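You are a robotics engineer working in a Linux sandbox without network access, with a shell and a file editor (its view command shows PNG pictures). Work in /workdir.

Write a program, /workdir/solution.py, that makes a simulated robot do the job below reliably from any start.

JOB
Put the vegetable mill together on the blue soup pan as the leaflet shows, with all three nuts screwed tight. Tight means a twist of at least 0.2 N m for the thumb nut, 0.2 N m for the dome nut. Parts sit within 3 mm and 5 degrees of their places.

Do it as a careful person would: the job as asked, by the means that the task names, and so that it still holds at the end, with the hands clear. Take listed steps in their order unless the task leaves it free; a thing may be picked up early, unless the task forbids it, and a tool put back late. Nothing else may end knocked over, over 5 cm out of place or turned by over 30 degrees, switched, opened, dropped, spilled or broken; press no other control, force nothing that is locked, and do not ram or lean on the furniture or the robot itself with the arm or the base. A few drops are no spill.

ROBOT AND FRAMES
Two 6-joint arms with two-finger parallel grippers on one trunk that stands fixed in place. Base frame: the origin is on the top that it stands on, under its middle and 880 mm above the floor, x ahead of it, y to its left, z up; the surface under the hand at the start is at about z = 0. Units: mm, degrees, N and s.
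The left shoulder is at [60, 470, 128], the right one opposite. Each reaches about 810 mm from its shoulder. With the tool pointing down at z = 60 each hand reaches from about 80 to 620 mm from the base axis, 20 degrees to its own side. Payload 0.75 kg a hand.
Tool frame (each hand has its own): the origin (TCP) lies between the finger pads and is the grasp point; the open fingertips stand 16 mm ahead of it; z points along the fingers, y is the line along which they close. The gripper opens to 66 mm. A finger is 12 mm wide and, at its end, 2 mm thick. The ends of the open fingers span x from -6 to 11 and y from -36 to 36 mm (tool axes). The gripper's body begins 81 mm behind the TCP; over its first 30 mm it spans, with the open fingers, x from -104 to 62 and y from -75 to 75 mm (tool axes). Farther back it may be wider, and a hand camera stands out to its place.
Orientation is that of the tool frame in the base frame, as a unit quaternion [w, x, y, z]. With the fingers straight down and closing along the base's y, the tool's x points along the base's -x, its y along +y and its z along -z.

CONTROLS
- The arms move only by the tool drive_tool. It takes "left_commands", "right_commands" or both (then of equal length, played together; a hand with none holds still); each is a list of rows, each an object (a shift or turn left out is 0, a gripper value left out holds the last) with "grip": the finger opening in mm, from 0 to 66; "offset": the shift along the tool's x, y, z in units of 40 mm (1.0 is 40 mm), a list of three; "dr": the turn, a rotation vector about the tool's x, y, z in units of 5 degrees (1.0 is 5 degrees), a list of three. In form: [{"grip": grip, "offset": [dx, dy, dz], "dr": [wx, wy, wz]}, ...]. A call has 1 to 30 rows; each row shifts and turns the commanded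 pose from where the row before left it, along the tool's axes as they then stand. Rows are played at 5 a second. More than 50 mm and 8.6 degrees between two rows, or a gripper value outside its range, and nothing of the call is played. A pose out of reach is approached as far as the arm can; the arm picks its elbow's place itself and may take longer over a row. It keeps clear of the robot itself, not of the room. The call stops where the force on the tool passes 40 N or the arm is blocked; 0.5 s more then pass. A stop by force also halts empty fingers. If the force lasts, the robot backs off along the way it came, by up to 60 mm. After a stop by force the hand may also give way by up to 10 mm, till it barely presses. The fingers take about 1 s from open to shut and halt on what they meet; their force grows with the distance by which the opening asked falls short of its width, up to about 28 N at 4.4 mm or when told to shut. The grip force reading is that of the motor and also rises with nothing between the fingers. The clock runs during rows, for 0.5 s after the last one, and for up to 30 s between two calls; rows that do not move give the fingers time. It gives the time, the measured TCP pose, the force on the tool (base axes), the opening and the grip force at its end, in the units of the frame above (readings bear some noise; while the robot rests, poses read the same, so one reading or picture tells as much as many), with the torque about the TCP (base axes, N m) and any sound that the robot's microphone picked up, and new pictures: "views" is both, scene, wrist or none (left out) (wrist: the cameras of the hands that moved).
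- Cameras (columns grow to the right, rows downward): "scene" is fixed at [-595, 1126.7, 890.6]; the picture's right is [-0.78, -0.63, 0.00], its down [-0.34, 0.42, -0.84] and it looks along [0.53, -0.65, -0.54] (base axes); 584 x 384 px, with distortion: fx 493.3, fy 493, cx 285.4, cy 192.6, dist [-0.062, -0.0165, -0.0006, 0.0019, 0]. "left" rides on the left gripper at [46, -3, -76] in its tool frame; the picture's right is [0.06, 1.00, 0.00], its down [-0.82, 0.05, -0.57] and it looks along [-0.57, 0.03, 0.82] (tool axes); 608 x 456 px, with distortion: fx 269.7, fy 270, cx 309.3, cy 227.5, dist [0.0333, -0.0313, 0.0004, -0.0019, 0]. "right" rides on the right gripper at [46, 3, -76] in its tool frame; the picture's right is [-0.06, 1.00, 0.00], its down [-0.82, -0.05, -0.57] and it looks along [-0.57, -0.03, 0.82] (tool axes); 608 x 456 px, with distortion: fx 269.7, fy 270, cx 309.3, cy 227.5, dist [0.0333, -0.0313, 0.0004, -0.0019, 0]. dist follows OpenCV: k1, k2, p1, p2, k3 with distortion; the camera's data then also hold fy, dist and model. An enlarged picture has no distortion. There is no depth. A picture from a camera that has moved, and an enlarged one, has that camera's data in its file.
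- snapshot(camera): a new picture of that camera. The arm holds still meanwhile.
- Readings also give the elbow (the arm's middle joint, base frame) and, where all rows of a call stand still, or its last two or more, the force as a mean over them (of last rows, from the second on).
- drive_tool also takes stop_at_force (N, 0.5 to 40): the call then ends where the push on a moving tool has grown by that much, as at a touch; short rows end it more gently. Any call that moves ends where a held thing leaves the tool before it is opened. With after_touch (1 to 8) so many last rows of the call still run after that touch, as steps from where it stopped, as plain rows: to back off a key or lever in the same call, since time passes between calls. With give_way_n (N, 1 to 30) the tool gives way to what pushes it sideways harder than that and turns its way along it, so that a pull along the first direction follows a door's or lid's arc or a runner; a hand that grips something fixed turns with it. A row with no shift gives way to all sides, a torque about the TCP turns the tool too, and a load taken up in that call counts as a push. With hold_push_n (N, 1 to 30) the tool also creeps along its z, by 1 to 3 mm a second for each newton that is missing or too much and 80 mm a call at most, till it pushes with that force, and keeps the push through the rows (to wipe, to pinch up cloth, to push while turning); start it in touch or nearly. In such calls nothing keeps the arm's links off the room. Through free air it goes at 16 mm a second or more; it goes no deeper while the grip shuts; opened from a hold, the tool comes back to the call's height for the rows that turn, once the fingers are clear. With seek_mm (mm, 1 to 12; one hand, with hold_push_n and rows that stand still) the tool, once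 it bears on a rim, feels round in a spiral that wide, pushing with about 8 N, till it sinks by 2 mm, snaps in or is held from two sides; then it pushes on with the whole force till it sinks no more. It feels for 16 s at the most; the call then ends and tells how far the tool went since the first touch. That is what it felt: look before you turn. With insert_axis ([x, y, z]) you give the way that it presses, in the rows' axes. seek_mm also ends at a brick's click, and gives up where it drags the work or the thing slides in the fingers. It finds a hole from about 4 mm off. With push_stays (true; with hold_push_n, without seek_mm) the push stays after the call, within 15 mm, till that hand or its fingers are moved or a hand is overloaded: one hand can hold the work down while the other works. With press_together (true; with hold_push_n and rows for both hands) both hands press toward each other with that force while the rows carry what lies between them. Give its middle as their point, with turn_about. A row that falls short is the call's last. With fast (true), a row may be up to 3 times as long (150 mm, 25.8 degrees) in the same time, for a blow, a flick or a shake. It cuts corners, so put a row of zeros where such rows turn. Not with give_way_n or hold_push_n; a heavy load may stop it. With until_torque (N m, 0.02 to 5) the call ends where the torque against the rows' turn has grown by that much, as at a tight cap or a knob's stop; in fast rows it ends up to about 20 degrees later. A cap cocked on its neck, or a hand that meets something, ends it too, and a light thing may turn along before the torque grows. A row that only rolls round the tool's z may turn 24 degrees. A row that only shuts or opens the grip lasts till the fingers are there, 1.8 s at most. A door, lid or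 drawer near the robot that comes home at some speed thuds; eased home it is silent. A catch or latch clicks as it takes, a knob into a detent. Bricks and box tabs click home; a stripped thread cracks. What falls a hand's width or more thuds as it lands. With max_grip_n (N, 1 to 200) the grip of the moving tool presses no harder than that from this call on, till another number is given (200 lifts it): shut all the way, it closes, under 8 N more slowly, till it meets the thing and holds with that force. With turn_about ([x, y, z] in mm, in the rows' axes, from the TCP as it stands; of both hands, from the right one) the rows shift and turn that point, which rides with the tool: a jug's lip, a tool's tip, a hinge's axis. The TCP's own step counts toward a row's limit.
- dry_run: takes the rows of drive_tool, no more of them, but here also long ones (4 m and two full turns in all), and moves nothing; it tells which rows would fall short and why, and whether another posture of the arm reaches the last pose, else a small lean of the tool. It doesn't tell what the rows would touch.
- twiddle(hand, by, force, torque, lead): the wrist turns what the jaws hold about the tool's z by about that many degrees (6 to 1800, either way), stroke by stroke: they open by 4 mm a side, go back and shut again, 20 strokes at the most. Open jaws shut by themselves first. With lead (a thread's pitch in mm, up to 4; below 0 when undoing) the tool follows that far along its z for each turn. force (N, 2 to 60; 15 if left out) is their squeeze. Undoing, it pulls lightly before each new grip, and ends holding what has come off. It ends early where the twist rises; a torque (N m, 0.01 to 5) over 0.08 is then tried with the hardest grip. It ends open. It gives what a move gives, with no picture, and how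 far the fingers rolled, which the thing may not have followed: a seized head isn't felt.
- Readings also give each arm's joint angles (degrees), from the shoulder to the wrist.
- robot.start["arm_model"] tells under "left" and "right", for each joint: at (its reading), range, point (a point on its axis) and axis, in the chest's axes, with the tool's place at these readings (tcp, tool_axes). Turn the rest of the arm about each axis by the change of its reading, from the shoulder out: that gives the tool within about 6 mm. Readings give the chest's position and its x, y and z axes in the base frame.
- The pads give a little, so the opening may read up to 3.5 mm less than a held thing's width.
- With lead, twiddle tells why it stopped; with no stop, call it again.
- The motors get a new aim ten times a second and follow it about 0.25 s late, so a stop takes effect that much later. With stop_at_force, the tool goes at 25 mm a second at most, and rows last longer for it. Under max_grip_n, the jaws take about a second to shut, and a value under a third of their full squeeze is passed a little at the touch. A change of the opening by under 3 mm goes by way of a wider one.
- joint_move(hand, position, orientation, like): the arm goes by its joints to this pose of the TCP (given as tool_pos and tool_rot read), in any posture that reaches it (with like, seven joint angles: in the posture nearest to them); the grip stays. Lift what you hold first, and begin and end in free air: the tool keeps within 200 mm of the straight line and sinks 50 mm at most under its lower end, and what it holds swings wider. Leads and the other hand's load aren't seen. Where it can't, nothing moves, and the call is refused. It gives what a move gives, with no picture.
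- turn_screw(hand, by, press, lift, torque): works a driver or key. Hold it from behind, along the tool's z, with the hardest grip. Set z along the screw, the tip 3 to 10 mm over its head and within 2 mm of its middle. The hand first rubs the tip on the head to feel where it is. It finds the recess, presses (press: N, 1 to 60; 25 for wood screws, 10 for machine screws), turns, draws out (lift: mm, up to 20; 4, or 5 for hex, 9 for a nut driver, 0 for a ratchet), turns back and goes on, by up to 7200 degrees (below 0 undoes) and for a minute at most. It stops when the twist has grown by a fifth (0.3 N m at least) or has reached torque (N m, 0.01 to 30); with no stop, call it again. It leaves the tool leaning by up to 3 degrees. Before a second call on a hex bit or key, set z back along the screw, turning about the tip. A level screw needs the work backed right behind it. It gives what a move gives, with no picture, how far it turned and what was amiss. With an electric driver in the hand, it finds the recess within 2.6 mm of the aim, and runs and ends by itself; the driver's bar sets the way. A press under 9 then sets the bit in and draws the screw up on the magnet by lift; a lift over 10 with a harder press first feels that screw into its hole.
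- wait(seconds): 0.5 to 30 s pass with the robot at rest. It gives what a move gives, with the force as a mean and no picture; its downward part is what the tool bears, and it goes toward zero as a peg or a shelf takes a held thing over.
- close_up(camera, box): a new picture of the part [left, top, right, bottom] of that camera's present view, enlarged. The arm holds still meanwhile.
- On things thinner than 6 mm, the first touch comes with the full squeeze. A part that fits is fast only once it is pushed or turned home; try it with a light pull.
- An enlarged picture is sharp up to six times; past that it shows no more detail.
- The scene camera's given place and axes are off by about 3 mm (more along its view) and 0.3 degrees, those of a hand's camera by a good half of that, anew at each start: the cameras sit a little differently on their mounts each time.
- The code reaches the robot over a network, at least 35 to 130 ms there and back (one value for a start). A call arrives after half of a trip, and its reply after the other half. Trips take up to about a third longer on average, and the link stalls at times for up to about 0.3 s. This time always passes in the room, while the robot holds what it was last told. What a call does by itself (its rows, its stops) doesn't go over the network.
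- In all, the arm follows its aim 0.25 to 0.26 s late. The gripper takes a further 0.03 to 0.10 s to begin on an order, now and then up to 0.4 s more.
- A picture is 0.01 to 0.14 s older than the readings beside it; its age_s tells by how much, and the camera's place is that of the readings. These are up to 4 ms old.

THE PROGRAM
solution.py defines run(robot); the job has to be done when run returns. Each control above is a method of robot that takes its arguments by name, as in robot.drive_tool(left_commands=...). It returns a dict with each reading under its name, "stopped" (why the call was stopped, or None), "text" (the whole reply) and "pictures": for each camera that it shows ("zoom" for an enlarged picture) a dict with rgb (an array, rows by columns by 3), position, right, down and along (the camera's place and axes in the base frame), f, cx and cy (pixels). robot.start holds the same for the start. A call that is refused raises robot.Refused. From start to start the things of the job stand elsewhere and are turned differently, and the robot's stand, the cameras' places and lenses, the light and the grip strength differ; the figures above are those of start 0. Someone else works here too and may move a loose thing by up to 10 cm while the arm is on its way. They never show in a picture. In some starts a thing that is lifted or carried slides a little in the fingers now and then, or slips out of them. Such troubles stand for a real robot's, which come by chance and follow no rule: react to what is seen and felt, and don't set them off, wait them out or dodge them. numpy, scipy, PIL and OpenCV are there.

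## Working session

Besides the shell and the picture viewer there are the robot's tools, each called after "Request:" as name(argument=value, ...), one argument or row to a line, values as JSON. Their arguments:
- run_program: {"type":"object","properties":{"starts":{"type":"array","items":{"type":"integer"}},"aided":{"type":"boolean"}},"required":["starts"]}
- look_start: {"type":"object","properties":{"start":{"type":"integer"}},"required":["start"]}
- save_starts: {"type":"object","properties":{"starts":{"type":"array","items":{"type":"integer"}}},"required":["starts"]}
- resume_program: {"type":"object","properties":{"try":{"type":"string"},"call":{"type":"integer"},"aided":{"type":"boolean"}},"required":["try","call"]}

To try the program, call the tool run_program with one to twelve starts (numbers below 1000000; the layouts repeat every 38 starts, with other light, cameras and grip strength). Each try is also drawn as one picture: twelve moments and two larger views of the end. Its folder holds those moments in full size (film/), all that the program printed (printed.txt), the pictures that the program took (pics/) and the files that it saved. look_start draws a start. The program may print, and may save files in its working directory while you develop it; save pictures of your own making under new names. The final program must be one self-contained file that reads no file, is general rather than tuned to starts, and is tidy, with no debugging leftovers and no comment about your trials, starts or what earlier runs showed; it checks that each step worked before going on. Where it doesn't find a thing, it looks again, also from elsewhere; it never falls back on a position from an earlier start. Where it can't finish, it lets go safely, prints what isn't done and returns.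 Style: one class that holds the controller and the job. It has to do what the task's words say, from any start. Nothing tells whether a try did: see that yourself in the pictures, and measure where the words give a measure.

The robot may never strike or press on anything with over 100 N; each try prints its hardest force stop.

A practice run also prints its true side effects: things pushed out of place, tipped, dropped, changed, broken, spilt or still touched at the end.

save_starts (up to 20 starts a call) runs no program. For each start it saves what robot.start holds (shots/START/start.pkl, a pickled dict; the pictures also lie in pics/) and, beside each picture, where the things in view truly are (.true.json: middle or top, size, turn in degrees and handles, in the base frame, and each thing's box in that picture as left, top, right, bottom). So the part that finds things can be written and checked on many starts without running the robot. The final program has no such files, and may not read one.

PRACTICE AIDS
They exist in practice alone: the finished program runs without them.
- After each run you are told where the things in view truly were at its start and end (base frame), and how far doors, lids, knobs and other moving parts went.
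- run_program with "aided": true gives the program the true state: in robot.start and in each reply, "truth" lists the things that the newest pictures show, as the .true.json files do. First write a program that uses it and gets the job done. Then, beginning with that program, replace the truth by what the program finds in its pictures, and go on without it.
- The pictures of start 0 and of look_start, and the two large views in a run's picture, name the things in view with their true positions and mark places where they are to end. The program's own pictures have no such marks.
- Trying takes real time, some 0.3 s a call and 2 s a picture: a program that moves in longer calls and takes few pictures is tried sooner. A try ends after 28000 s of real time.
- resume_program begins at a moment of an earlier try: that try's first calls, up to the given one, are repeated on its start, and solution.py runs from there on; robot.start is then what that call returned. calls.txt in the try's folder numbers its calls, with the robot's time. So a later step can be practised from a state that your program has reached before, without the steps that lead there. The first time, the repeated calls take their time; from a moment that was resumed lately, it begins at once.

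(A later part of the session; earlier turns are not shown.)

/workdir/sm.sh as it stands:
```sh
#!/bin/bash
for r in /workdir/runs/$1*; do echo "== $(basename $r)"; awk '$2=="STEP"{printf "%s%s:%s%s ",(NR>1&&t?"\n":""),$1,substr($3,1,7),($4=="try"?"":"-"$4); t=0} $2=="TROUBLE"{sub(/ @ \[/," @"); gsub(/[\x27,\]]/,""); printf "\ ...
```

Request:
run_program(
  starts=[126,142,151,141,114,116,120,121,123,127,130,135],
  aided=true,
)

```text
start 126: the program ran to its end; ended at 1568 s after 1158 calls; force stops 0; side effects: none; picture: runs/049_start126/film.png
truly, at the start (base frame, mm): enamel soup pan middle [360.0, 120.0, 43.0], turned -90.0 degrees; mill bowl middle [376.0, 413.0, 47.0], turned -171.0 degrees; sieve disc middle [288.0, -80.0, 18.0], turned 90.0 degrees; mill paddle middle [432.0, -80.0, 62.0], turned 90.0 degrees; mill spring middle [475.0, -238.0, 29.0], turned 90.0 degrees; cross bar middle [360.0, -183.0, 25.0], turned 0.0 degrees; mill crank middle [267.0, -238.0, 34.0], turned -180.0 degrees; thumb nut middle [175.0, -134.0, 8.0], turned 106.0 degrees; thumb nut middle [60.0, -77.0, 8.0], turned 101.0 degrees; dome nut middle [336.0, -238.0, 19.0], turned 90.0 degrees; mill parts board middle [360.0, -138.0, 13.0], turned -90.0 degrees; vegetable mill leaflet middle [368.0, -498.0, 133.0], turned -95.0 degrees; switch middle [552.0, -332.0, 22.0], turned to -7.0 degrees (shut -7.0, open 7.0); lid middle [669.0, -320.0, 120.0], turned to -0.0 degrees (shut 0.0, open 88.0); reamer middle [670.0, -60.0, 171.0], turned to 0.0 degrees (shut 0.0, open 90.0); egg cooker middle [664.0, -320.0, 37.0], turned -90.0 degrees
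truly, at the end (base frame, mm): enamel soup pan middle [339.0, 163.0, 43.0], turned -87.0 degrees; mill bowl middle [382.0, 165.0, 120.0], turned 93.0 degrees; sieve disc middle [338.0, 163.0, 85.0], turned 119.0 degrees; mill paddle middle [338.0, 163.0, 131.0], turned 93.0 degrees; mill spring middle [338.0, 163.0, 126.0], turned 117.0 degrees; cross bar middle [338.0, 163.0, 151.0], turned -87.0 degrees; mill crank middle [335.0, 196.0, 183.0], turned 94.0 degrees; thumb nut middle [344.0, 55.0, 163.0], turned 125.0 degrees; thumb nut middle [333.0, 270.0, 163.0], turned 96.0 degrees; dome nut middle [338.0, 163.0, 180.0], turned 60.0 degrees; vegetable mill leaflet middle [368.0, -498.0, 133.0], turned -95.0 degrees; lever middle [412.0, 720.0, 189.0], turned to 0.1 degrees (shut 0.0, open 85.0)
truly, parts that move: switch turns from -7 (shut) to 7 (open) degrees: -7 at the start, -7 to -7 on the way, -7 at the end; lid turns from 0 (shut) to 88 (open) degrees: -0 at the start, -0 to -0 on the way, -0 at the end; reamer turns from 0 (shut) to 90 (open) degrees: 0 at the start, 0 to 0 on the way, 0 at the end; arm turns from 80 (shut) to 0 (open) degrees: 79.9 at the start, 79.9 to 79.9 on the way, 79.9 at the end; lever turns from 0 (shut) to 85 (open) degrees: 0.1 at the start, 0.1 to 0.1 on the way, 0.1 at the end; sandwich press switch turns from -7 (shut) to 7 (open) degrees: -7 at the start, -7 to -7 on the way, -7 at the end; sandwich press plate turns from 0 (shut) to 100 (open) degrees: -0 at the start, -0 to -0 on the way, -0 at the end; third upper bench drawer from the left slides from 0 (shut) to 405 (open) mm: 0 at the start, 0 to 0 on the way, 0 at the end
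Setback: the nut 2 does not go down.
Setback: the dome does not go home.

start 142: the program ran to its end; ended at 816 s after 541 calls; force stops 0; side effects: none; picture: runs/049_start142/film.png
truly, at the start (base frame, mm): enamel soup pan middle [373.0, 122.0, 43.0], turned -88.0 degrees; mill bowl middle [316.0, 447.0, 47.0], turned -174.0 degrees; sieve disc middle [169.0, -43.0, 14.0], turned 106.0 degrees; mill paddle middle [432.0, -80.0, 62.0], turned 90.0 degrees; mill spring middle [475.0, -238.0, 29.0], turned 90.0 degrees; cross bar middle [360.0, -183.0, 25.0], turned 0.0 degrees; mill crank middle [267.0, -238.0, 34.0], turned -180.0 degrees; thumb nut middle [323.0, -57.0, 17.0], turned -148.0 degrees; thumb nut middle [279.0, -107.0, 17.0], turned -121.0 degrees; dome nut middle [161.0, -198.0, 10.0], turned -93.0 degrees; mill parts board middle [360.0, -138.0, 13.0], turned -90.0 degrees; switch middle [552.0, -332.0, 22.0], turned to -7.0 degrees (shut -7.0, open 7.0); vegetable mill leaflet middle [335.0, -515.0, 133.0], turned -97.0 degrees; reamer middle [670.0, -60.0, 171.0], turned to 0.0 degrees (shut 0.0, open 90.0); lid middle [669.0, -320.0, 120.0], turned to -0.0 degrees (shut 0.0, open 88.0); third upper bench drawer from the left middle [163.0, -67.0, -126.0], slid to 0.0 (shut 0.0, open 405.0)
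truly, at the end (base frame, mm): enamel soup pan middle [354.0, 159.0, 43.0], turned -85.0 degrees; mill bowl middle [397.0, 165.0, 120.0], turned 95.0 degrees; sieve disc middle [353.0, 162.0, 85.0], turned 142.0 degrees; mill paddle middle [353.0, 162.0, 131.0], turned -101.0 degrees; mill spring middle [152.0, 67.0, 9.0], turned 168.0 degrees; cross bar middle [360.0, -183.0, 25.0], turned 0.0 degrees; mill crank middle [267.0, -238.0, 34.0], turned 180.0 degrees; thumb nut middle [323.0, -57.0, 17.0], turned -148.0 degrees; thumb nut middle [279.0, -107.0, 17.0], turned -121.0 degrees; dome nut middle [161.0, -198.0, 10.0], turned -93.0 degrees; vegetable mill leaflet middle [335.0, -515.0, 133.0], turned -97.0 degrees; lever middle [412.0, 720.0, 189.0], turned to 0.1 degrees (shut 0.0, open 85.0); mill parts board middle [360.0, -138.0, 13.0], turned -90.0 degrees
truly, parts that move: switch turns from -7 (shut) to 7 (open) degrees: -7 at the start, -7 to -7 on the way, -7 at the end; reamer turns from 0 (shut) to 90 (open) degrees: 0 at the start, 0 to 0 on the way, 0 at the end; lid turns from 0 (shut) to 88 (open) degrees: -0 at the start, -0 to -0 on the way, -0 at the end; third upper bench drawer from the left slides from 0 (shut) to 405 (open) mm: 0 at the start, 0 to 0 on the way, 0 at the end; arm turns from 80 (shut) to 0 (open) degrees: 79.9 at the start, 79.9 to 79.9 on the way, 79.9 at the end; lever turns from 0 (shut) to 85 (open) degrees: 0.1 at the start, 0.1 to 0.1 on the way, 0.1 at the end; sandwich press switch turns from -7 (shut) to 7 (open) degrees: -7 at the start, -7 to -7 on the way, -7 at the end; sandwich press plate turns from 0 (shut) to 100 (open) degrees: -0 at the start, -0 to -0 on the way, -0 at the end
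Setback: the spring is not where it was.
Setback: the spring was not found.
Setback: the spring is not where it was.
Setback: the spring was not found.
Setback: the spring was not found.
Setback: the spring is not where it was.
Setback: the fingers missed the spring.
Setback: the spring is not where it was.
Not done: put the spring in place; put the bar in place; screw thumb nut 1 tight; screw thumb nut 2 tight; put the crank in place; screw the dome nut tight; turn the crank along the bar; centre the bowl.

start 151: the program ran to its end; ended at 872 s after 469 calls; force stops 0; side effects: none; picture: runs/049_start151/film.png
truly, at the start (base frame, mm): enamel soup pan middle [360.0, 120.0, 43.0], turned -90.0 degrees; mill bowl middle [334.0, 413.0, 47.0], turned -177.0 degrees; sieve disc middle [288.0, -80.0, 18.0], turned 90.0 degrees; mill paddle middle [432.0, -80.0, 62.0], turned 90.0 degrees; mill spring middle [475.0, -238.0, 29.0], turned 90.0 degrees; cross bar middle [360.0, -183.0, 25.0], turned 0.0 degrees; mill crank middle [267.0, -238.0, 34.0], turned -180.0 degrees; thumb nut middle [141.0, -238.0, 8.0], turned -13.0 degrees; thumb nut middle [423.0, -243.0, 17.0], turned -77.0 degrees; dome nut middle [77.0, -81.0, 10.0], turned -70.0 degrees; mill parts board middle [360.0, -138.0, 13.0], turned -90.0 degrees; vegetable mill leaflet middle [359.0, -511.0, 133.0], turned -89.0 degrees; switch middle [552.0, -332.0, 22.0], turned to -7.0 degrees (shut -7.0, open 7.0); switch middle [614.0, 142.0, 20.0], turned to -7.0 degrees (shut -7.0, open 7.0); reamer middle [670.0, -60.0, 171.0], turned to 0.0 degrees (shut 0.0, open 90.0); lid middle [669.0, -320.0, 120.0], turned to -0.0 degrees (shut 0.0, open 88.0)
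truly, at the end (base frame, mm): enamel soup pan middle [346.0, 147.0, 43.0], turned -88.0 degrees; mill bowl middle [391.0, 151.0, 120.0], turned 92.0 degrees; sieve disc middle [346.0, 149.0, 85.0], turned 113.0 degrees; mill paddle middle [350.0, 150.0, 132.0], turned 140.0 degrees; mill spring middle [475.0, -238.0, 29.0], turned 90.0 degrees; cross bar middle [360.0, -183.0, 25.0], turned 0.0 degrees; mill crank middle [267.0, -238.0, 34.0], turned -180.0 degrees; thumb nut middle [141.0, -238.0, 8.0], turned -13.0 degrees; thumb nut middle [423.0, -243.0, 17.0], turned -76.0 degrees; dome nut middle [77.0, -81.0, 10.0], turned -70.0 degrees; vegetable mill leaflet middle [359.0, -511.0, 133.0], turned -89.0 degrees; lever middle [412.0, 720.0, 189.0], turned to 0.1 degrees (shut 0.0, open 85.0); mill parts board middle [360.0, -138.0, 13.0], turned -90.0 degrees
truly, parts that move: switch turns from -7 (shut) to 7 (open) degrees: -7 at the start, -7 to -7 on the way, -7 at the end; switch turns from -7 (shut) to 7 (open) degrees: -7 at the start, -7 to -7 on the way, -7 at the end; reamer turns from 0 (shut) to 90 (open) degrees: 0 at the start, 0 to 0 on the way, 0 at the end; lid turns from 0 (shut) to 88 (open) degrees: -0 at the start, -0 to -0 on the way, -0 at the end; switch turns from -7 (shut) to 7 (open) degrees: -7 at the start, -7 to -7 on the way, -7 at the end; second upper bench drawer from the left slides from 0 (shut) to 405 (open) mm: 0 at the start, 0 to 0 on the way, 0 at the end; lever turns from 0 (shut) to 85 (open) degrees: 0.1 at the start, 0.1 to 0.1 on the way, 0.1 at the end; third upper bench drawer from the left slides from 0 (shut) to 405 (open) mm: 0 at the start, 0 to 0 on the way, 0 at the end
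Setback: stopped in row 8 (left hand): the held thing left the tool; the commanded pose is now the measured one.
Setback: the paddle was not found.
Setback: the paddle was not found.
Setback: the paddle was not found.
Setback: the paddle is not where it was.
Setback: the paddle was not found.
Setback: no hand can move the paddle.
Setback: no hand can move the paddle.
Not done: put the paddle in place; put the spring in place; put the bar in place; screw thumb nut 1 tight; screw thumb nut 2 tight; put the crank in place; screw the dome nut tight; turn the crank along the bar; centre the bowl.

start 141: the program ran to its end; ended at 478 s after 441 calls; force stops 0; side effects: mill spring is still touched; picture: runs/049_start141/film.png
truly, at the start (base frame, mm): enamel soup pan middle [345.0, 199.0, 43.0], turned -89.0 degrees; mill bowl middle [364.0, 485.0, 47.0], turned -85.0 degrees; sieve disc middle [288.0, -30.0, 18.0], turned 90.0 degrees; mill paddle middle [432.0, -30.0, 62.0], turned 90.0 degrees; mill spring middle [475.0, -188.0, 29.0], turned 90.0 degrees; cross bar middle [360.0, -133.0, 25.0], turned 0.0 degrees; mill crank middle [267.0, -188.0, 34.0], turned -180.0 degrees; thumb nut middle [428.0, -188.0, 17.0], turned 90.0 degrees; thumb nut middle [380.0, -188.0, 17.0], turned 90.0 degrees; dome nut middle [92.0, -38.0, 10.0], turned 21.0 degrees; mill parts board middle [360.0, -88.0, 13.0], turned -90.0 degrees; switch middle [552.0, -282.0, 22.0], turned to -7.0 degrees (shut -7.0, open 7.0); vegetable mill leaflet middle [350.0, -457.0, 133.0], turned -93.0 degrees; reamer middle [670.0, -10.0, 171.0], turned to 0.0 degrees (shut 0.0, open 90.0); switch middle [614.0, 192.0, 20.0], turned to -7.0 degrees (shut -7.0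, open 7.0); citrus press middle [641.0, -10.0, 108.0], turned -90.0 degrees
truly, at the end (base frame, mm): enamel soup pan middle [346.0, 197.0, 43.0], turned -88.0 degrees; mill bowl middle [303.0, 195.0, 120.0], turned -87.0 degrees; sieve disc middle [348.0, 196.0, 85.0], turned 87.0 degrees; mill paddle middle [348.0, 196.0, 131.0], turned -130.0 degrees; mill spring middle [344.0, 196.0, 203.0], turned -50.0 degrees; cross bar middle [360.0, -133.0, 25.0], turned 0.0 degrees; mill crank middle [267.0, -188.0, 34.0], turned -180.0 degrees; thumb nut middle [428.0, -187.0, 17.0], turned 90.0 degrees; thumb nut middle [380.0, -187.0, 17.0], turned 90.0 degrees; dome nut middle [92.0, -38.0, 10.0], turned 21.0 degrees; vegetable mill leaflet middle [350.0, -457.0, 133.0], turned -93.0 degrees; switch middle [614.0, 192.0, 20.0], turned to -7.0 degrees (shut -7.0, open 7.0); mill parts board middle [360.0, -88.0, 13.0], turned -90.0 degrees; raclette pan middle [644.0, 264.0, 47.0], turned -90.0 degrees; reamer middle [670.0, -10.0, 171.0], turned to 0.0 degrees (shut 0.0, open 90.0); raclette grill middle [690.0, 320.0, 59.0], turned -90.0 degrees
truly, parts that move: switch turns from -7 (shut) to 7 (open) degrees: -7 at the start, -7 to -7 on the way, -7 at the end; reamer turns from 0 (shut) to 90 (open) degrees: 0 at the start, 0 to 0 on the way, 0 at the end; switch turns from -7 (shut) to 7 (open) degrees: -7 at the start, -7 to -7 on the way, -7 at the end; switch turns from -7 (shut) to 7 (open) degrees: -7 at the start, -7 to -7 on the way, -7 at the end; lid turns from 0 (shut) to 88 (open) degrees: -0 at the start, -0 to -0 on the way, -0 at the end; arm turns from 80 (shut) to 0 (open) degrees: 79.9 at the start, 79.9 to 79.9 on the way, 79.9 at the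 end; sandwich press switch turns from -7 (shut) to 7 (open) degrees: -7 at the start, -7 to -7 on the way, -7 at the end; lever turns from 0 (shut) to 85 (open) degrees: 0.1 at the start, 0.1 to 0.1 on the way, 0.1 at the end
Setback: the pan has moved.
Setback: the bowl does not go home.
Setback: the bowl does not go home.
Setback: the disc has moved.
Setback: the spring does not go home.
Setback: the spring does not go home.
Setback: the spring does not go home.
Setback: the spring does not go home.
Setback: the spring does not go home.
Setback: the spring does not go home.

start 114: the program ran to its end; ended at 1259 s after 964 calls; force stops 0; side effects: none; picture: runs/049_start114/film.png
truly, at the start (base frame, mm): enamel soup pan middle [360.0, 220.0, 43.0], turned -90.0 degrees; mill bowl middle [313.0, 549.0, 47.0], turned -154.0 degrees; sieve disc middle [288.0, 20.0, 18.0], turned 90.0 degrees; mill paddle middle [432.0, 20.0, 62.0], turned 90.0 degrees; mill spring middle [475.0, -138.0, 29.0], turned 90.0 degrees; cross bar middle [360.0, -83.0, 25.0], turned 0.0 degrees; mill crank middle [88.0, -71.0, 25.0], turned -55.0 degrees; thumb nut middle [428.0, -138.0, 17.0], turned 90.0 degrees; thumb nut middle [380.0, -138.0, 17.0], turned 90.0 degrees; dome nut middle [242.0, -132.0, 19.0], turned -36.0 degrees; mill parts board middle [360.0, -38.0, 13.0], turned -90.0 degrees; vegetable mill leaflet middle [322.0, -421.0, 133.0], turned -96.0 degrees; reamer middle [670.0, 40.0, 171.0], turned to 0.0 degrees (shut 0.0, open 90.0); switch middle [552.0, -232.0, 22.0], turned to -7.0 degrees (shut -7.0, open 7.0); switch middle [614.0, 242.0, 20.0], turned to -7.0 degrees (shut -7.0, open 7.0); third upper bench drawer from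 the left middle [163.0, 33.0, -126.0], slid to 0.0 (shut 0.0, open 405.0)
truly, at the end (base frame, mm): enamel soup pan middle [360.0, 220.0, 43.0], turned -90.0 degrees; mill bowl middle [404.0, 221.0, 120.0], turned 90.0 degrees; sieve disc middle [361.0, 222.0, 85.0], turned 119.0 degrees; mill paddle middle [360.0, 222.0, 131.0], turned 91.0 degrees; mill spring middle [360.0, 222.0, 126.0], turned 125.0 degrees; cross bar middle [361.0, 221.0, 151.0], turned 90.0 degrees; mill crank middle [359.0, 255.0, 183.0], turned 91.0 degrees; thumb nut middle [360.0, 329.0, 163.0], turned 4.0 degrees; thumb nut middle [360.0, 113.0, 163.0], turned 19.0 degrees; dome nut middle [360.0, 222.0, 180.0], turned -44.0 degrees; vegetable mill leaflet middle [322.0, -421.0, 133.0], turned -96.0 degrees; fourth upper bench drawer from the left middle [163.0, -401.0, -126.0], slid to 0.0 (shut 0.0, open 405.0)
truly, parts that move: reamer turns from 0 (shut) to 90 (open) degrees: 0 at the start, 0 to 0 on the way, 0 at the end; switch turns from -7 (shut) to 7 (open) degrees: -7 at the start, -7 to -7 on the way, -7 at the end; switch turns from -7 (shut) to 7 (open) degrees: -7 at the start, -7 to -7 on the way, -7 at the end; third upper bench drawer from the left slides from 0 (shut) to 405 (open) mm: 0 at the start, 0 to 0 on the way, 0 at the end; arm turns from 80 (shut) to 0 (open) degrees: 79.9 at the start, 79.9 to 79.9 on the way, 79.9 at the end; switch turns from -7 (shut) to 7 (open) degrees: -7 at the start, -7 to -7 on the way, -7 at the end; lid turns from 0 (shut) to 88 (open) degrees: -0 at the start, -0 to -0 on the way, -0 at the end; fourth upper bench drawer from the left slides from 0 (shut) to 405 (open) mm: 0 at the start, 0 to 0 on the way, 0 at the end

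start 116: the program ran to its end; ended at 1274 s after 1032 calls; force stops 0; side effects: none; picture: runs/049_start116/film.png
truly, at the start (base frame, mm): enamel soup pan middle [330.0, 222.0, 43.0], turned -92.0 degrees; mill bowl middle [320.0, 537.0, 47.0], turned -163.0 degrees; sieve disc middle [238.0, 20.0, 18.0], turned 90.0 degrees; mill paddle middle [382.0, 20.0, 62.0], turned 90.0 degrees; mill spring middle [425.0, -138.0, 29.0], turned 90.0 degrees; cross bar middle [310.0, -83.0, 25.0], turned 0.0 degrees; mill crank middle [98.0, 66.0, 25.0], turned 122.0 degrees; thumb nut middle [378.0, -138.0, 17.0], turned 90.0 degrees; thumb nut middle [57.0, -75.0, 8.0], turned 44.0 degrees; dome nut middle [224.0, -134.0, 19.0], turned -43.0 degrees; mill parts board middle [310.0, -38.0, 13.0], turned -90.0 degrees; reamer middle [620.0, 40.0, 171.0], turned to 0.0 degrees (shut 0.0, open 90.0); switch middle [564.0, 242.0, 20.0], turned to -7.0 degrees (shut -7.0, open 7.0); switch middle [502.0, -232.0, 22.0], turned to -7.0 degrees (shut -7.0, open 7.0); citrus press middle [591.0, 40.0, 108.0], turned -90.0 degrees; lid middle [619.0, -220.0, 120.0], turned to -0.0 degrees (shut 0.0, open 88.0)
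truly, at the end (base frame, mm): enamel soup pan middle [330.0, 221.0, 43.0], turned -92.0 degrees; mill bowl middle [286.0, 223.0, 120.0], turned -92.0 degrees; sieve disc middle [329.0, 222.0, 85.0], turned 112.0 degrees; mill paddle middle [330.0, 221.0, 131.0], turned -90.0 degrees; mill spring middle [329.0, 221.0, 126.0], turned 109.0 degrees; cross bar middle [329.0, 222.0, 151.0], turned -91.0 degrees; mill crank middle [329.0, 187.0, 182.0], turned -91.0 degrees; thumb nut middle [332.0, 329.0, 163.0], turned 84.0 degrees; thumb nut middle [326.0, 114.0, 163.0], turned 54.0 degrees; dome nut middle [330.0, 220.0, 180.0], turned -78.0 degrees; vegetable mill leaflet middle [322.0, -409.0, 133.0], turned -89.0 degrees
truly, parts that move: reamer turns from 0 (shut) to 90 (open) degrees: 0 at the start, 0 to 0 on the way, 0 at the end; switch turns from -7 (shut) to 7 (open) degrees: -7 at the start, -7 to -7 on the way, -7 at the end; switch turns from -7 (shut) to 7 (open) degrees: -7 at the start, -7 to -7 on the way, -7 at the end; lid turns from 0 (shut) to 88 (open) degrees: -0 at the start, -0 to -0 on the way, -0 at the end; arm turns from 80 (shut) to 0 (open) degrees: 79.9 at the start, 79.9 to 79.9 on the way, 79.9 at the end; switch turns from -7 (shut) to 7 (open) degrees: -7 at the start, -7 to -7 on the way, -7 at the end; sandwich press switch turns from -7 (shut) to 7 (open) degrees: -7 at the start, -7 to -7 on the way, -7 at the end; lever turns from 0 (shut) to 85 (open) degrees: 0.1 at the start, 0.1 to 0.1 on the way, 0.1 at the end
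Setback: stopped in row 14 (left hand): the held thing left the tool; the commanded pose is now the measured one.
Setback: the bowl is not where it was.
Setback: the bar does not go home.
Setback: the bar does not go home.
Setback: the nut 1 is not where it was.

start 120: the program ran to its end; ended at 1194 s after 905 calls; force stops 0; side effects: none; picture: runs/049_start120/film.png
truly, at the start (base frame, mm): enamel soup pan middle [310.0, 370.0, 43.0], turned -90.0 degrees; mill bowl middle [138.0, 664.0, 47.0], turned -88.0 degrees; sieve disc middle [238.0, 170.0, 18.0], turned 90.0 degrees; mill paddle middle [382.0, 170.0, 62.0], turned 90.0 degrees; mill spring middle [425.0, 12.0, 29.0], turned 90.0 degrees; cross bar middle [310.0, 67.0, 25.0], turned 0.0 degrees; mill crank middle [133.0, 247.0, 25.0], turned 89.0 degrees; thumb nut middle [294.0, 17.0, 17.0], turned 26.0 degrees; thumb nut middle [116.0, 90.0, 8.0], turned 144.0 degrees; dome nut middle [112.0, -44.0, 10.0], turned 80.0 degrees; vegetable mill leaflet middle [298.0, -267.0, 133.0], turned -91.0 degrees; switch middle [564.0, 392.0, 20.0], turned to -7.0 degrees (shut -7.0, open 7.0); raclette pan middle [594.0, 464.0, 47.0], turned -90.0 degrees; raclette grill middle [640.0, 520.0, 59.0], turned -90.0 degrees; raclette pan middle [594.0, 576.0, 47.0], turned -90.0 degrees; lid middle [617.0, -370.0, 94.0], turned to -0.0 degrees (shut 0.0, open 100.0)
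truly, at the end (base frame, mm): enamel soup pan middle [303.0, 327.0, 43.0], turned -91.0 degrees; mill bowl middle [258.0, 328.0, 120.0], turned -92.0 degrees; sieve disc middle [302.0, 328.0, 85.0], turned 153.0 degrees; mill paddle middle [302.0, 327.0, 131.0], turned -97.0 degrees; mill spring middle [302.0, 327.0, 126.0], turned 136.0 degrees; cross bar middle [302.0, 327.0, 151.0], turned -91.0 degrees; mill crank middle [300.0, 292.0, 182.0], turned -93.0 degrees; thumb nut middle [305.0, 435.0, 163.0], turned 166.0 degrees; thumb nut middle [299.0, 219.0, 163.0], turned 106.0 degrees; dome nut middle [302.0, 326.0, 180.0], turned -90.0 degrees; vegetable mill leaflet middle [298.0, -267.0, 133.0], turned -91.0 degrees; switch middle [489.0, -430.0, 28.0], turned to -7.0 degrees (shut -7.0, open 7.0); mill parts board middle [309.0, 113.0, 13.0], turned -90.0 degrees
truly, parts that move: switch turns from -7 (shut) to 7 (open) degrees: -7 at the start, -7 to -7 on the way, -7 at the end; lid turns from 0 (shut) to 100 (open) degrees: -0 at the start, -0 to -0 on the way, -0 at the end; arm turns from 80 (shut) to 0 (open) degrees: 79.9 at the start, 79.9 to 79.9 on the way, 79.9 at the end; lid turns from 0 (shut) to 100 (open) degrees: -0 at the start, -0 to -0 on the way, -0 at the end; lid turns from 0 (shut) to 88 (open) degrees: -0 at the start, -0 to -0 on the way, -0 at the end; switch turns from -7 (shut) to 7 (open) degrees: -7 at the start, -7 to -7 on the way, -7 at the end; switch turns from -7 (shut) to 7 (open) degrees: -7 at the start, -7 to -7 on the way, -7 at the end; switch turns from -7 (shut) to 7 (open) degrees: -7 at the start, -7 to -7 on the way, -7 at the end
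Setback: the left hand fell short.
Setback: the left hand fell short.
Setback: the left hand fell short.
Setback: the left hand fell short.

start 121: the program ran to its end; ended at 1432 s after 1092 calls; force stops 0; side effects: none; picture: runs/049_start121/film.png
truly, at the start (base frame, mm): enamel soup pan middle [360.0, 170.0, 43.0], turned -90.0 degrees; mill bowl middle [354.0, 468.0, 47.0], turned 169.0 degrees; sieve disc middle [288.0, -30.0, 18.0], turned 90.0 degrees; mill paddle middle [432.0, -30.0, 62.0], turned 90.0 degrees; mill spring middle [475.0, -188.0, 29.0], turned 90.0 degrees; cross bar middle [360.0, -133.0, 25.0], turned 0.0 degrees; mill crank middle [64.0, -94.0, 25.0], turned 80.0 degrees; thumb nut middle [428.0, -188.0, 17.0], turned 90.0 degrees; thumb nut middle [355.0, -183.0, 17.0], turned -152.0 degrees; dome nut middle [231.0, -190.0, 19.0], turned -162.0 degrees; mill parts board middle [360.0, -88.0, 13.0], turned -90.0 degrees; switch middle [552.0, -282.0, 22.0], turned to -7.0 degrees (shut -7.0, open 7.0); vegetable mill leaflet middle [331.0, -454.0, 133.0], turned -93.0 degrees; reamer middle [670.0, -10.0, 171.0], turned to 0.0 degrees (shut 0.0, open 90.0); lid middle [669.0, -270.0, 120.0], turned to -0.0 degrees (shut 0.0, open 88.0); citrus press middle [641.0, -10.0, 108.0], turned -90.0 degrees
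truly, at the end (base frame, mm): enamel soup pan middle [357.0, 174.0, 43.0], turned -90.0 degrees; mill bowl middle [401.0, 175.0, 120.0], turned 90.0 degrees; sieve disc middle [357.0, 175.0, 85.0], turned 115.0 degrees; mill paddle middle [357.0, 175.0, 131.0], turned 88.0 degrees; mill spring middle [358.0, 175.0, 126.0], turned 72.0 degrees; cross bar middle [357.0, 175.0, 151.0], turned 90.0 degrees; mill crank middle [356.0, 209.0, 183.0], turned 92.0 degrees; thumb nut middle [358.0, 66.0, 163.0], turned -154.0 degrees; thumb nut middle [357.0, 282.0, 163.0], turned -131.0 degrees; dome nut middle [357.0, 176.0, 180.0], turned -35.0 degrees; vegetable mill leaflet middle [331.0, -454.0, 133.0], turned -93.0 degrees
truly, parts that move: switch turns from -7 (shut) to 7 (open) degrees: -7 at the start, -7 to -7 on the way, -7 at the end; reamer turns from 0 (shut) to 90 (open) degrees: 0 at the start, 0 to 0 on the way, 0 at the end; lid turns from 0 (shut) to 88 (open) degrees: -0 at the start, -0 to -0 on the way, -0 at the end; arm turns from 80 (shut) to 0 (open) degrees: 79.9 at the start, 79.9 to 79.9 on the way, 79.9 at the end; sandwich press switch turns from -7 (shut) to 7 (open) degrees: -7 at the start, -7 to -7 on the way, -7 at the end; lever turns from 0 (shut) to 85 (open) degrees: 0.1 at the start, 0.1 to 0.1 on the way, 0.1 at the end; third upper bench drawer from the left slides from 0 (shut) to 405 (open) mm: 0 at the start, 0 to 0 on the way, 0 at the end; second upper bench drawer from the left slides from 0 (shut) to 405 (open) mm: 0 at the start, 0 to 0 on the way, 0 at the end
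Setback: the nut 2 has moved.
Setback: the nut 2 does not go down.
Setback: the dome does not go down.

start 123: the program ran to its end; ended at 1341 s after 1002 calls; force stops 0; side effects: none; picture: runs/049_start123/film.png
truly, at the start (base frame, mm): enamel soup pan middle [349.0, 148.0, 43.0], turned 176.0 degrees; mill bowl middle [327.0, 452.0, 47.0], turned -160.0 degrees; sieve disc middle [288.0, -80.0, 18.0], turned 90.0 degrees; mill paddle middle [432.0, -80.0, 62.0], turned 90.0 degrees; mill spring middle [475.0, -238.0, 29.0], turned 90.0 degrees; cross bar middle [360.0, -183.0, 25.0], turned 0.0 degrees; mill crank middle [267.0, -238.0, 34.0], turned -180.0 degrees; thumb nut middle [436.0, -247.0, 17.0], turned -103.0 degrees; thumb nut middle [108.0, -106.0, 8.0], turned -100.0 degrees; dome nut middle [126.0, -234.0, 10.0], turned -165.0 degrees; mill parts board middle [360.0, -138.0, 13.0], turned -90.0 degrees; vegetable mill leaflet middle [332.0, -494.0, 133.0], turned -90.0 degrees; switch middle [614.0, 142.0, 20.0], turned to -7.0 degrees (shut -7.0, open 7.0); reamer middle [670.0, -60.0, 171.0], turned to 0.0 degrees (shut 0.0, open 90.0); switch middle [552.0, -332.0, 22.0], turned to -7.0 degrees (shut -7.0, open 7.0); citrus press middle [641.0, -60.0, 108.0], turned -90.0 degrees
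truly, at the end (base frame, mm): enamel soup pan middle [349.0, 147.0, 43.0], turned 176.0 degrees; mill bowl middle [353.0, 191.0, 120.0], turned 176.0 degrees; sieve disc middle [351.0, 146.0, 85.0], turned 86.0 degrees; mill paddle middle [350.0, 146.0, 131.0], turned 177.0 degrees; mill spring middle [349.0, 146.0, 126.0], turned -161.0 degrees; cross bar middle [350.0, 146.0, 151.0], turned 176.0 degrees; mill crank middle [316.0, 148.0, 182.0], turned 176.0 degrees; thumb nut middle [458.0, 140.0, 163.0], turned 132.0 degrees; thumb nut middle [242.0, 154.0, 163.0], turned -79.0 degrees; dome nut middle [349.0, 146.0, 180.0], turned 152.0 degrees; vegetable mill leaflet middle [332.0, -494.0, 133.0], turned -90.0 degrees; lever middle [412.0, 720.0, 189.0], turned to 0.1 degrees (shut 0.0, open 85.0)
truly, parts that move: switch turns from -7 (shut) to 7 (open) degrees: -7 at the start, -7 to -7 on the way, -7 at the end; reamer turns from 0 (shut) to 90 (open) degrees: 0 at the start, 0 to 0 on the way, 0 at the end; switch turns from -7 (shut) to 7 (open) degrees: -7 at the start, -7 to -7 on the way, -7 at the end; lid turns from 0 (shut) to 88 (open) degrees: -0 at the start, -0 to -0 on the way, -0 at the end; lever turns from 0 (shut) to 85 (open) degrees: 0.1 at the start, 0.1 to 0.1 on the way, 0.1 at the end; switch turns from -7 (shut) to 7 (open) degrees: -7 at the start, -7 to -7 on the way, -7 at the end; sandwich press switch turns from -7 (shut) to 7 (open) degrees: -7 at the start, -7 to -7 on the way, -7 at the end; arm turns from 80 (shut) to 0 (open) degrees: 79.9 at the start, 79.9 to 79.9 on the way, 79.9 at the end
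Setback: the disc is not where it was.
Setback: the nut 2 does not go home.

start 127: the program ran to its end; ended at 999 s after 739 calls; force stops 5, the hardest at 53 N; side effects: none; picture: runs/049_start127/film.png
truly, at the start (base frame, mm): enamel soup pan middle [353.0, 294.0, 43.0], turned -87.0 degrees; mill bowl middle [342.0, 602.0, 47.0], turned -163.0 degrees; sieve disc middle [288.0, 70.0, 18.0], turned 90.0 degrees; mill paddle middle [432.0, 70.0, 62.0], turned 90.0 degrees; mill spring middle [475.0, -88.0, 29.0], turned 90.0 degrees; cross bar middle [360.0, -33.0, 25.0], turned 0.0 degrees; mill crank middle [159.0, 85.0, 25.0], turned 89.0 degrees; thumb nut middle [428.0, -88.0, 17.0], turned 90.0 degrees; thumb nut middle [101.0, 7.0, 8.0], turned -98.0 degrees; dome nut middle [207.0, 250.0, 10.0], turned -36.0 degrees; vegetable mill leaflet middle [316.0, -371.0, 133.0], turned -110.0 degrees; switch middle [614.0, 292.0, 20.0], turned to -7.0 degrees (shut -7.0, open 7.0); raclette pan middle [644.0, 364.0, 47.0], turned -90.0 degrees; switch middle [539.0, -530.0, 28.0], turned to -7.0 degrees (shut -7.0, open 7.0); raclette pan middle [644.0, 476.0, 47.0], turned -90.0 degrees; raclette grill middle [690.0, 420.0, 59.0], turned -90.0 degrees
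truly, at the end (base frame, mm): enamel soup pan middle [352.0, 295.0, 43.0], turned -87.0 degrees; mill bowl middle [394.0, 299.0, 120.0], turned 93.0 degrees; sieve disc middle [352.0, 297.0, 85.0], turned 87.0 degrees; mill paddle middle [351.0, 296.0, 131.0], turned -118.0 degrees; mill spring middle [352.0, 296.0, 126.0], turned -141.0 degrees; cross bar middle [352.0, 297.0, 151.0], turned -87.0 degrees; mill crank middle [333.0, 264.0, 181.0], turned -118.0 degrees; thumb nut middle [344.0, 404.0, 163.0], turned 126.0 degrees; thumb nut middle [357.0, 189.0, 163.0], turned 179.0 degrees; dome nut middle [207.0, 250.0, 10.0], turned -36.0 degrees; vegetable mill leaflet middle [316.0, -371.0, 133.0], turned -110.0 degrees
truly, parts that move: switch turns from -7 (shut) to 7 (open) degrees: -7 at the start, -7 to -7 on the way, -7 at the end; switch turns from -7 (shut) to 7 (open) degrees: -7 at the start, -7 to -7 on the way, -7 at the end; switch turns from -7 (shut) to 7 (open) degrees: -7 at the start, -7 to -7 on the way, -7 at the end; reamer turns from 0 (shut) to 90 (open) degrees: 0 at the start, 0 to 0 on the way, 0 at the end; second upper bench drawer from the left slides from 0 (shut) to 405 (open) mm: 0 at the start, 0 to 0 on the way, 0 at the end; lid turns from 0 (shut) to 100 (open) degrees: -0 at the start, -0 to -0 on the way, -0 at the end; switch turns from -7 (shut) to 7 (open) degrees: -7 at the start, -7 to -7 on the way, -7 at the end; lid turns from 0 (shut) to 88 (open) degrees: -0 at the start, -0 to -0 on the way, -0 at the end
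Setback: the disc has moved.
Setback: the bar does not go home.
Setback: the crank does not go home.
Setback: the crank does not go home.
Setback: the crank does not go home.
Setback: stopped in row 2 (left hand): the force on the tool passed its limit at 47 N (the readings are from after the stop); the commanded pose is now the measured one.
Setback: stopped in row 2 (left hand): the force on the tool passed its limit at 48 N (the readings are from after the stop); the commanded pose is now the measured one.
Setback: stopped in row 2 (left hand): the force on the tool passed its limit at 46 N (the readings are from after the stop); the commanded pose is now the measured one.
Setback: stopped in row 2 (left hand): the force on the tool passed its limit at 40 N (the readings are from after the stop); the commanded pose is now the measured one.
Setback: stopped in row 2 (left hand): the force on the tool passed its limit at 53 N (the readings are from after the stop); the commanded pose is now the measured one.
Not done: put the crank in place; screw the dome nut tight; turn the crank along the bar; centre the bowl.

start 130: the program ran to its end; ended at 1257 s after 922 calls; force stops 0; side effects: none; picture: runs/049_start130/film.png
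truly, at the start (base frame, mm): enamel soup pan middle [209.0, 238.0, 43.0], turned -155.0 degrees; mill bowl middle [355.0, 539.0, 47.0], turned -78.0 degrees; sieve disc middle [288.0, 20.0, 18.0], turned 90.0 degrees; mill paddle middle [432.0, 20.0, 62.0], turned 90.0 degrees; mill spring middle [475.0, -138.0, 29.0], turned 90.0 degrees; cross bar middle [360.0, -83.0, 25.0], turned 0.0 degrees; mill crank middle [127.0, -96.0, 25.0], turned 169.0 degrees; thumb nut middle [428.0, -138.0, 17.0], turned 90.0 degrees; thumb nut middle [253.0, -149.0, 17.0], turned 162.0 degrees; dome nut middle [125.0, 27.0, 10.0], turned -116.0 degrees; mill parts board middle [360.0, -38.0, 13.0], turned -90.0 degrees; switch middle [552.0, -232.0, 22.0], turned to -7.0 degrees (shut -7.0, open 7.0); vegetable mill leaflet middle [322.0, -403.0, 133.0], turned -87.0 degrees; lid middle [669.0, -220.0, 120.0], turned to -0.0 degrees (shut 0.0, open 88.0); reamer middle [670.0, 40.0, 171.0], turned to 0.0 degrees (shut 0.0, open 90.0); switch middle [614.0, 242.0, 20.0], turned to -7.0 degrees (shut -7.0, open 7.0)
truly, at the end (base frame, mm): enamel soup pan middle [210.0, 238.0, 43.0], turned -156.0 degrees; mill bowl middle [192.0, 279.0, 120.0], turned -156.0 degrees; sieve disc middle [210.0, 240.0, 85.0], turned 101.0 degrees; mill paddle middle [210.0, 239.0, 131.0], turned -156.0 degrees; cross bar middle [210.0, 239.0, 151.0], turned -156.0 degrees; mill crank middle [179.0, 225.0, 182.0], turned -157.0 degrees; thumb nut middle [308.0, 282.0, 163.0], turned 58.0 degrees; thumb nut middle [111.0, 195.0, 163.0], turned -137.0 degrees; dome nut middle [209.0, 238.0, 180.0], turned 75.0 degrees; vegetable mill leaflet middle [322.0, -403.0, 133.0], turned -87.0 degrees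; fourth upper bench drawer from the left middle [163.0, -401.0, -126.0], slid to 0.0 (shut 0.0, open 405.0)
truly, parts that move: switch turns from -7 (shut) to 7 (open) degrees: -7 at the start, -7 to -7 on the way, -7 at the end; lid turns from 0 (shut) to 88 (open) degrees: -0 at the start, -0 to -0 on the way, -0 at the end; reamer turns from 0 (shut) to 90 (open) degrees: 0 at the start, 0 to 0 on the way, 0 at the end; switch turns from -7 (shut) to 7 (open) degrees: -7 at the start, -7 to -7 on the way, -7 at the end; switch turns from -7 (shut) to 7 (open) degrees: -7 at the start, -7 to -7 on the way, -7 at the end; arm turns from 80 (shut) to 0 (open) degrees: 79.9 at the start, 79.9 to 79.9 on the way, 79.9 at the end; fourth upper bench drawer from the left slides from 0 (shut) to 405 (open) mm: 0 at the start, 0 to 0 on the way, 0 at the end; lever turns from 0 (shut) to 85 (open) degrees: 0.1 at the start, 0.1 to 0.1 on the way, 0.1 at the end
Setback: the nut 2 is not where it was.

start 135: the program ran to its end; ended at 1304 s after 931 calls; force stops 0; side effects: none; picture: runs/049_start135/film.png
truly, at the start (base frame, mm): enamel soup pan middle [294.0, 386.0, 43.0], turned -3.0 degrees; mill bowl middle [200.0, 698.0, 47.0], turned -167.0 degrees; sieve disc middle [238.0, 170.0, 18.0], turned 90.0 degrees; mill paddle middle [382.0, 170.0, 62.0], turned 90.0 degrees; mill spring middle [425.0, 12.0, 29.0], turned 90.0 degrees; cross bar middle [310.0, 67.0, 25.0], turned 0.0 degrees; mill crank middle [217.0, 12.0, 34.0], turned -180.0 degrees; thumb nut middle [378.0, 12.0, 17.0], turned 90.0 degrees; thumb nut middle [108.0, 51.0, 8.0], turned 25.0 degrees; dome nut middle [329.0, 4.0, 19.0], turned 45.0 degrees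; switch middle [564.0, 392.0, 20.0], turned to -7.0 degrees (shut -7.0, open 7.0); vegetable mill leaflet middle [318.0, -257.0, 133.0], turned -87.0 degrees; raclette pan middle [594.0, 464.0, 47.0], turned -90.0 degrees; reamer middle [620.0, 190.0, 171.0], turned to 0.0 degrees (shut 0.0, open 90.0); mill parts board middle [310.0, 112.0, 13.0], turned -90.0 degrees; raclette grill middle [640.0, 520.0, 59.0], turned -90.0 degrees
truly, at the end (base frame, mm): enamel soup pan middle [287.0, 344.0, 43.0], turned -4.0 degrees; mill bowl middle [291.0, 387.0, 120.0], turned 176.0 degrees; sieve disc middle [288.0, 344.0, 85.0], turned 165.0 degrees; mill paddle middle [288.0, 343.0, 131.0], turned 176.0 degrees; mill spring middle [287.0, 343.0, 126.0], turned -11.0 degrees; cross bar middle [288.0, 343.0, 151.0], turned -4.0 degrees; mill crank middle [254.0, 345.0, 183.0], turned 176.0 degrees; thumb nut middle [180.0, 351.0, 163.0], turned 105.0 degrees; thumb nut middle [396.0, 335.0, 163.0], turned 105.0 degrees; dome nut middle [287.0, 343.0, 180.0], turned 103.0 degrees; vegetable mill leaflet middle [318.0, -257.0, 133.0], turned -87.0 degrees
truly, parts that move: switch turns from -7 (shut) to 7 (open) degrees: -7 at the start, -7 to -7 on the way, -7 at the end; reamer turns from 0 (shut) to 90 (open) degrees: 0 at the start, 0 to 0 on the way, 0 at the end; arm turns from 80 (shut) to 0 (open) degrees: 79.9 at the start, 79.9 to 79.9 on the way, 79.9 at the end; lid turns from 0 (shut) to 100 (open) degrees: -0 at the start, -0 to -0 on the way, -0 at the end; third upper bench drawer from the left slides from 0 (shut) to 405 (open) mm: 0 at the start, 0 to 0 on the way, 0 at the end; lid turns from 0 (shut) to 88 (open) degrees: -0 at the start, -0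 to -0 on the way, -0 at the end; lid turns from 0 (shut) to 88 (open) degrees: -0 at the start, -0 to -0 on the way, -0 at the end; lid turns from 0 (shut) to 100 (open) degrees: -0 at the start, -0 to -0 on the way, -0 at the end
```

```bash
cd /workdir; for s in 142 151 141 127 120; do ./sm.sh 049_start$s | cut -c1-200; done
```

```text
== 049_start142
0:get_bea 45:fit_bow 94:install-disc 133:fit_pad 211:install-spring 
   248 TROUBLE the spring is not where it was @install move place expect
248:install-spring 
   312 TROUBLE the spring was not found @install need
312:install-spring 
   366 TROUBLE the spring is not where it was @install move pick pick reach expect
368:install-spring 
   431 TROUBLE the spring was not found @install need
431:install-spring 
   496 TROUBLE the spring was not found @install need
496:install-spring 
   510 TROUBLE the spring is not where it was @install move pick pick reach expect
512:install-spring 
   533 TROUBLE the fingers missed the spring @install move pick pick close_on close_on
535:install-spring 
   539 TROUBLE the spring is not where it was @install move pick pick reach expect
539:leave 
541 END clock 816 cpu 129 
== 049_start151
0:get_bea 37:fit_bow 96:install-disc 128:fit_pad 
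   179 TROUBLE stopped in row 8 (left hand): the held thing left the tool; the commanded pose is now the measured one @fit_paddle move place travel follow command command drive
180:fit_pad 
   227 TROUBLE the paddle was not found @fit_paddle install need
227:fit_pad 
   278 TROUBLE the paddle was not found @fit_paddle install need
278:fit_pad 
   329 TROUBLE the paddle was not found @fit_paddle install need
329:fit_pad 
   381 TROUBLE the paddle is not where it was @fit_paddle install move pick pick reach expect
381:fit_pad 
   431 TROUBLE the paddle was not found @fit_paddle install need
431:fit_pad 
   466 TROUBLE no hand can move the paddle @fit_paddle install move next_move
466:fit_pad 
   466 TROUBLE no hand can move the paddle @fit_paddle install move next_move
466:leave 
469 END clock 872 cpu 151 
== 049_start141
0:get_bea 41:fit_bow 
   67 TROUBLE the pan has moved @fit_bowl install move place
67:fit_bow 
   86 TROUBLE the bowl does not go home @fit_bowl install move place
87:fit_bow 
   143 TROUBLE the bowl does not go home @fit_bowl install move place
144:fit_bow 211:install-disc 
   215 TROUBLE the disc has moved @install move pick pick reach
215:install-disc 257:fit_pad 297:install-spring 
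   358 TROUBLE the spring does not go home @install move place
359:install-spring 
   372 TROUBLE the spring does not go home @install move place
373:install-spring 
   386 TROUBLE the spring does not go home @install move place
387:install-spring 
   400 TROUBLE the spring does not go home @install move place
401:install-spring 
   413 TROUBLE the spring does not go home @install move place
414:install-spring 
   427 TROUBLE the spring does not go home @install move place
428:install-spring 
   441 TROUBLE the spring does not go home @install move place
441 END clock 478 cpu 98 
== 049_start127
0:get_bea 67:fit_bow 102:install-disc 
   105 TROUBLE the disc has moved @install move pick pick reach
105:install-disc 140:fit_pad 178:install-spring 265:install-bar 
   298 TROUBLE the bar does not go home @install move place
299:install-bar 329:fasten-nut 454:fasten-nut 577:fit_cra 
   619 TROUBLE the crank does not go home @fit_crank install move place
620:fit_cra 
   680 TROUBLE the crank does not go home @fit_crank install move place
681:fit_cra 
   698 TROUBLE the crank does not go home @fit_crank install move place
699:fit_cra 
   704 TROUBLE stopped in row 2 (left hand): the force on the tool passed its limit at 47 N (the readings are from after the stop); the commanded pose is now the measured one @fi
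705:fit_cra 
   708 TROUBLE stopped in row 2 (left hand): the force on the tool passed its limit at 48 N (the readings are from after the stop); the commanded pose is now the measured one @fi
709:fit_cra 
   712 TROUBLE stopped in row 2 (left hand): the force on the tool passed its limit at 46 N (the readings are from after the stop); the commanded pose is now the measured one @fi
713:fit_cra 
   714 TROUBLE stopped in row 2 (left hand): the force on the tool passed its limit at 40 N (the readings are from after the stop); the commanded pose is now the measured one @fi
715:fit_cra 
   718 TROUBLE stopped in row 2 (left hand): the force on the tool passed its limit at 53 N (the readings are from after the stop); the commanded pose is now the measured one @fi
719:leave 
739 END clock 999 cpu 113 
== 049_start120
0:get_bea 44:fit_bow 
   68 TROUBLE the left hand fell short @fit_bowl install move pick pick reach glide glide follow command command drive
71:fit_bow 
   75 TROUBLE the left hand fell short @fit_bowl install move pick pick reach glide glide follow command command drive
78:fit_bow 
   82 TROUBLE the left hand fell short @fit_bowl install move pick pick reach glide glide follow command command drive
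85:fit_bow 
   89 TROUBLE the left hand fell short @fit_bowl install move pick pick reach glide glide follow command command drive
92:fit_bow 131:install-disc 164:fit_pad 200:install-spring 265:install-bar 352:fasten-nut 474:fasten-nut 583:fit_cra 631:fasten-dome 821:align_c 860:centre_ 903:leave 
905 END clock 1194 cpu 93 
```

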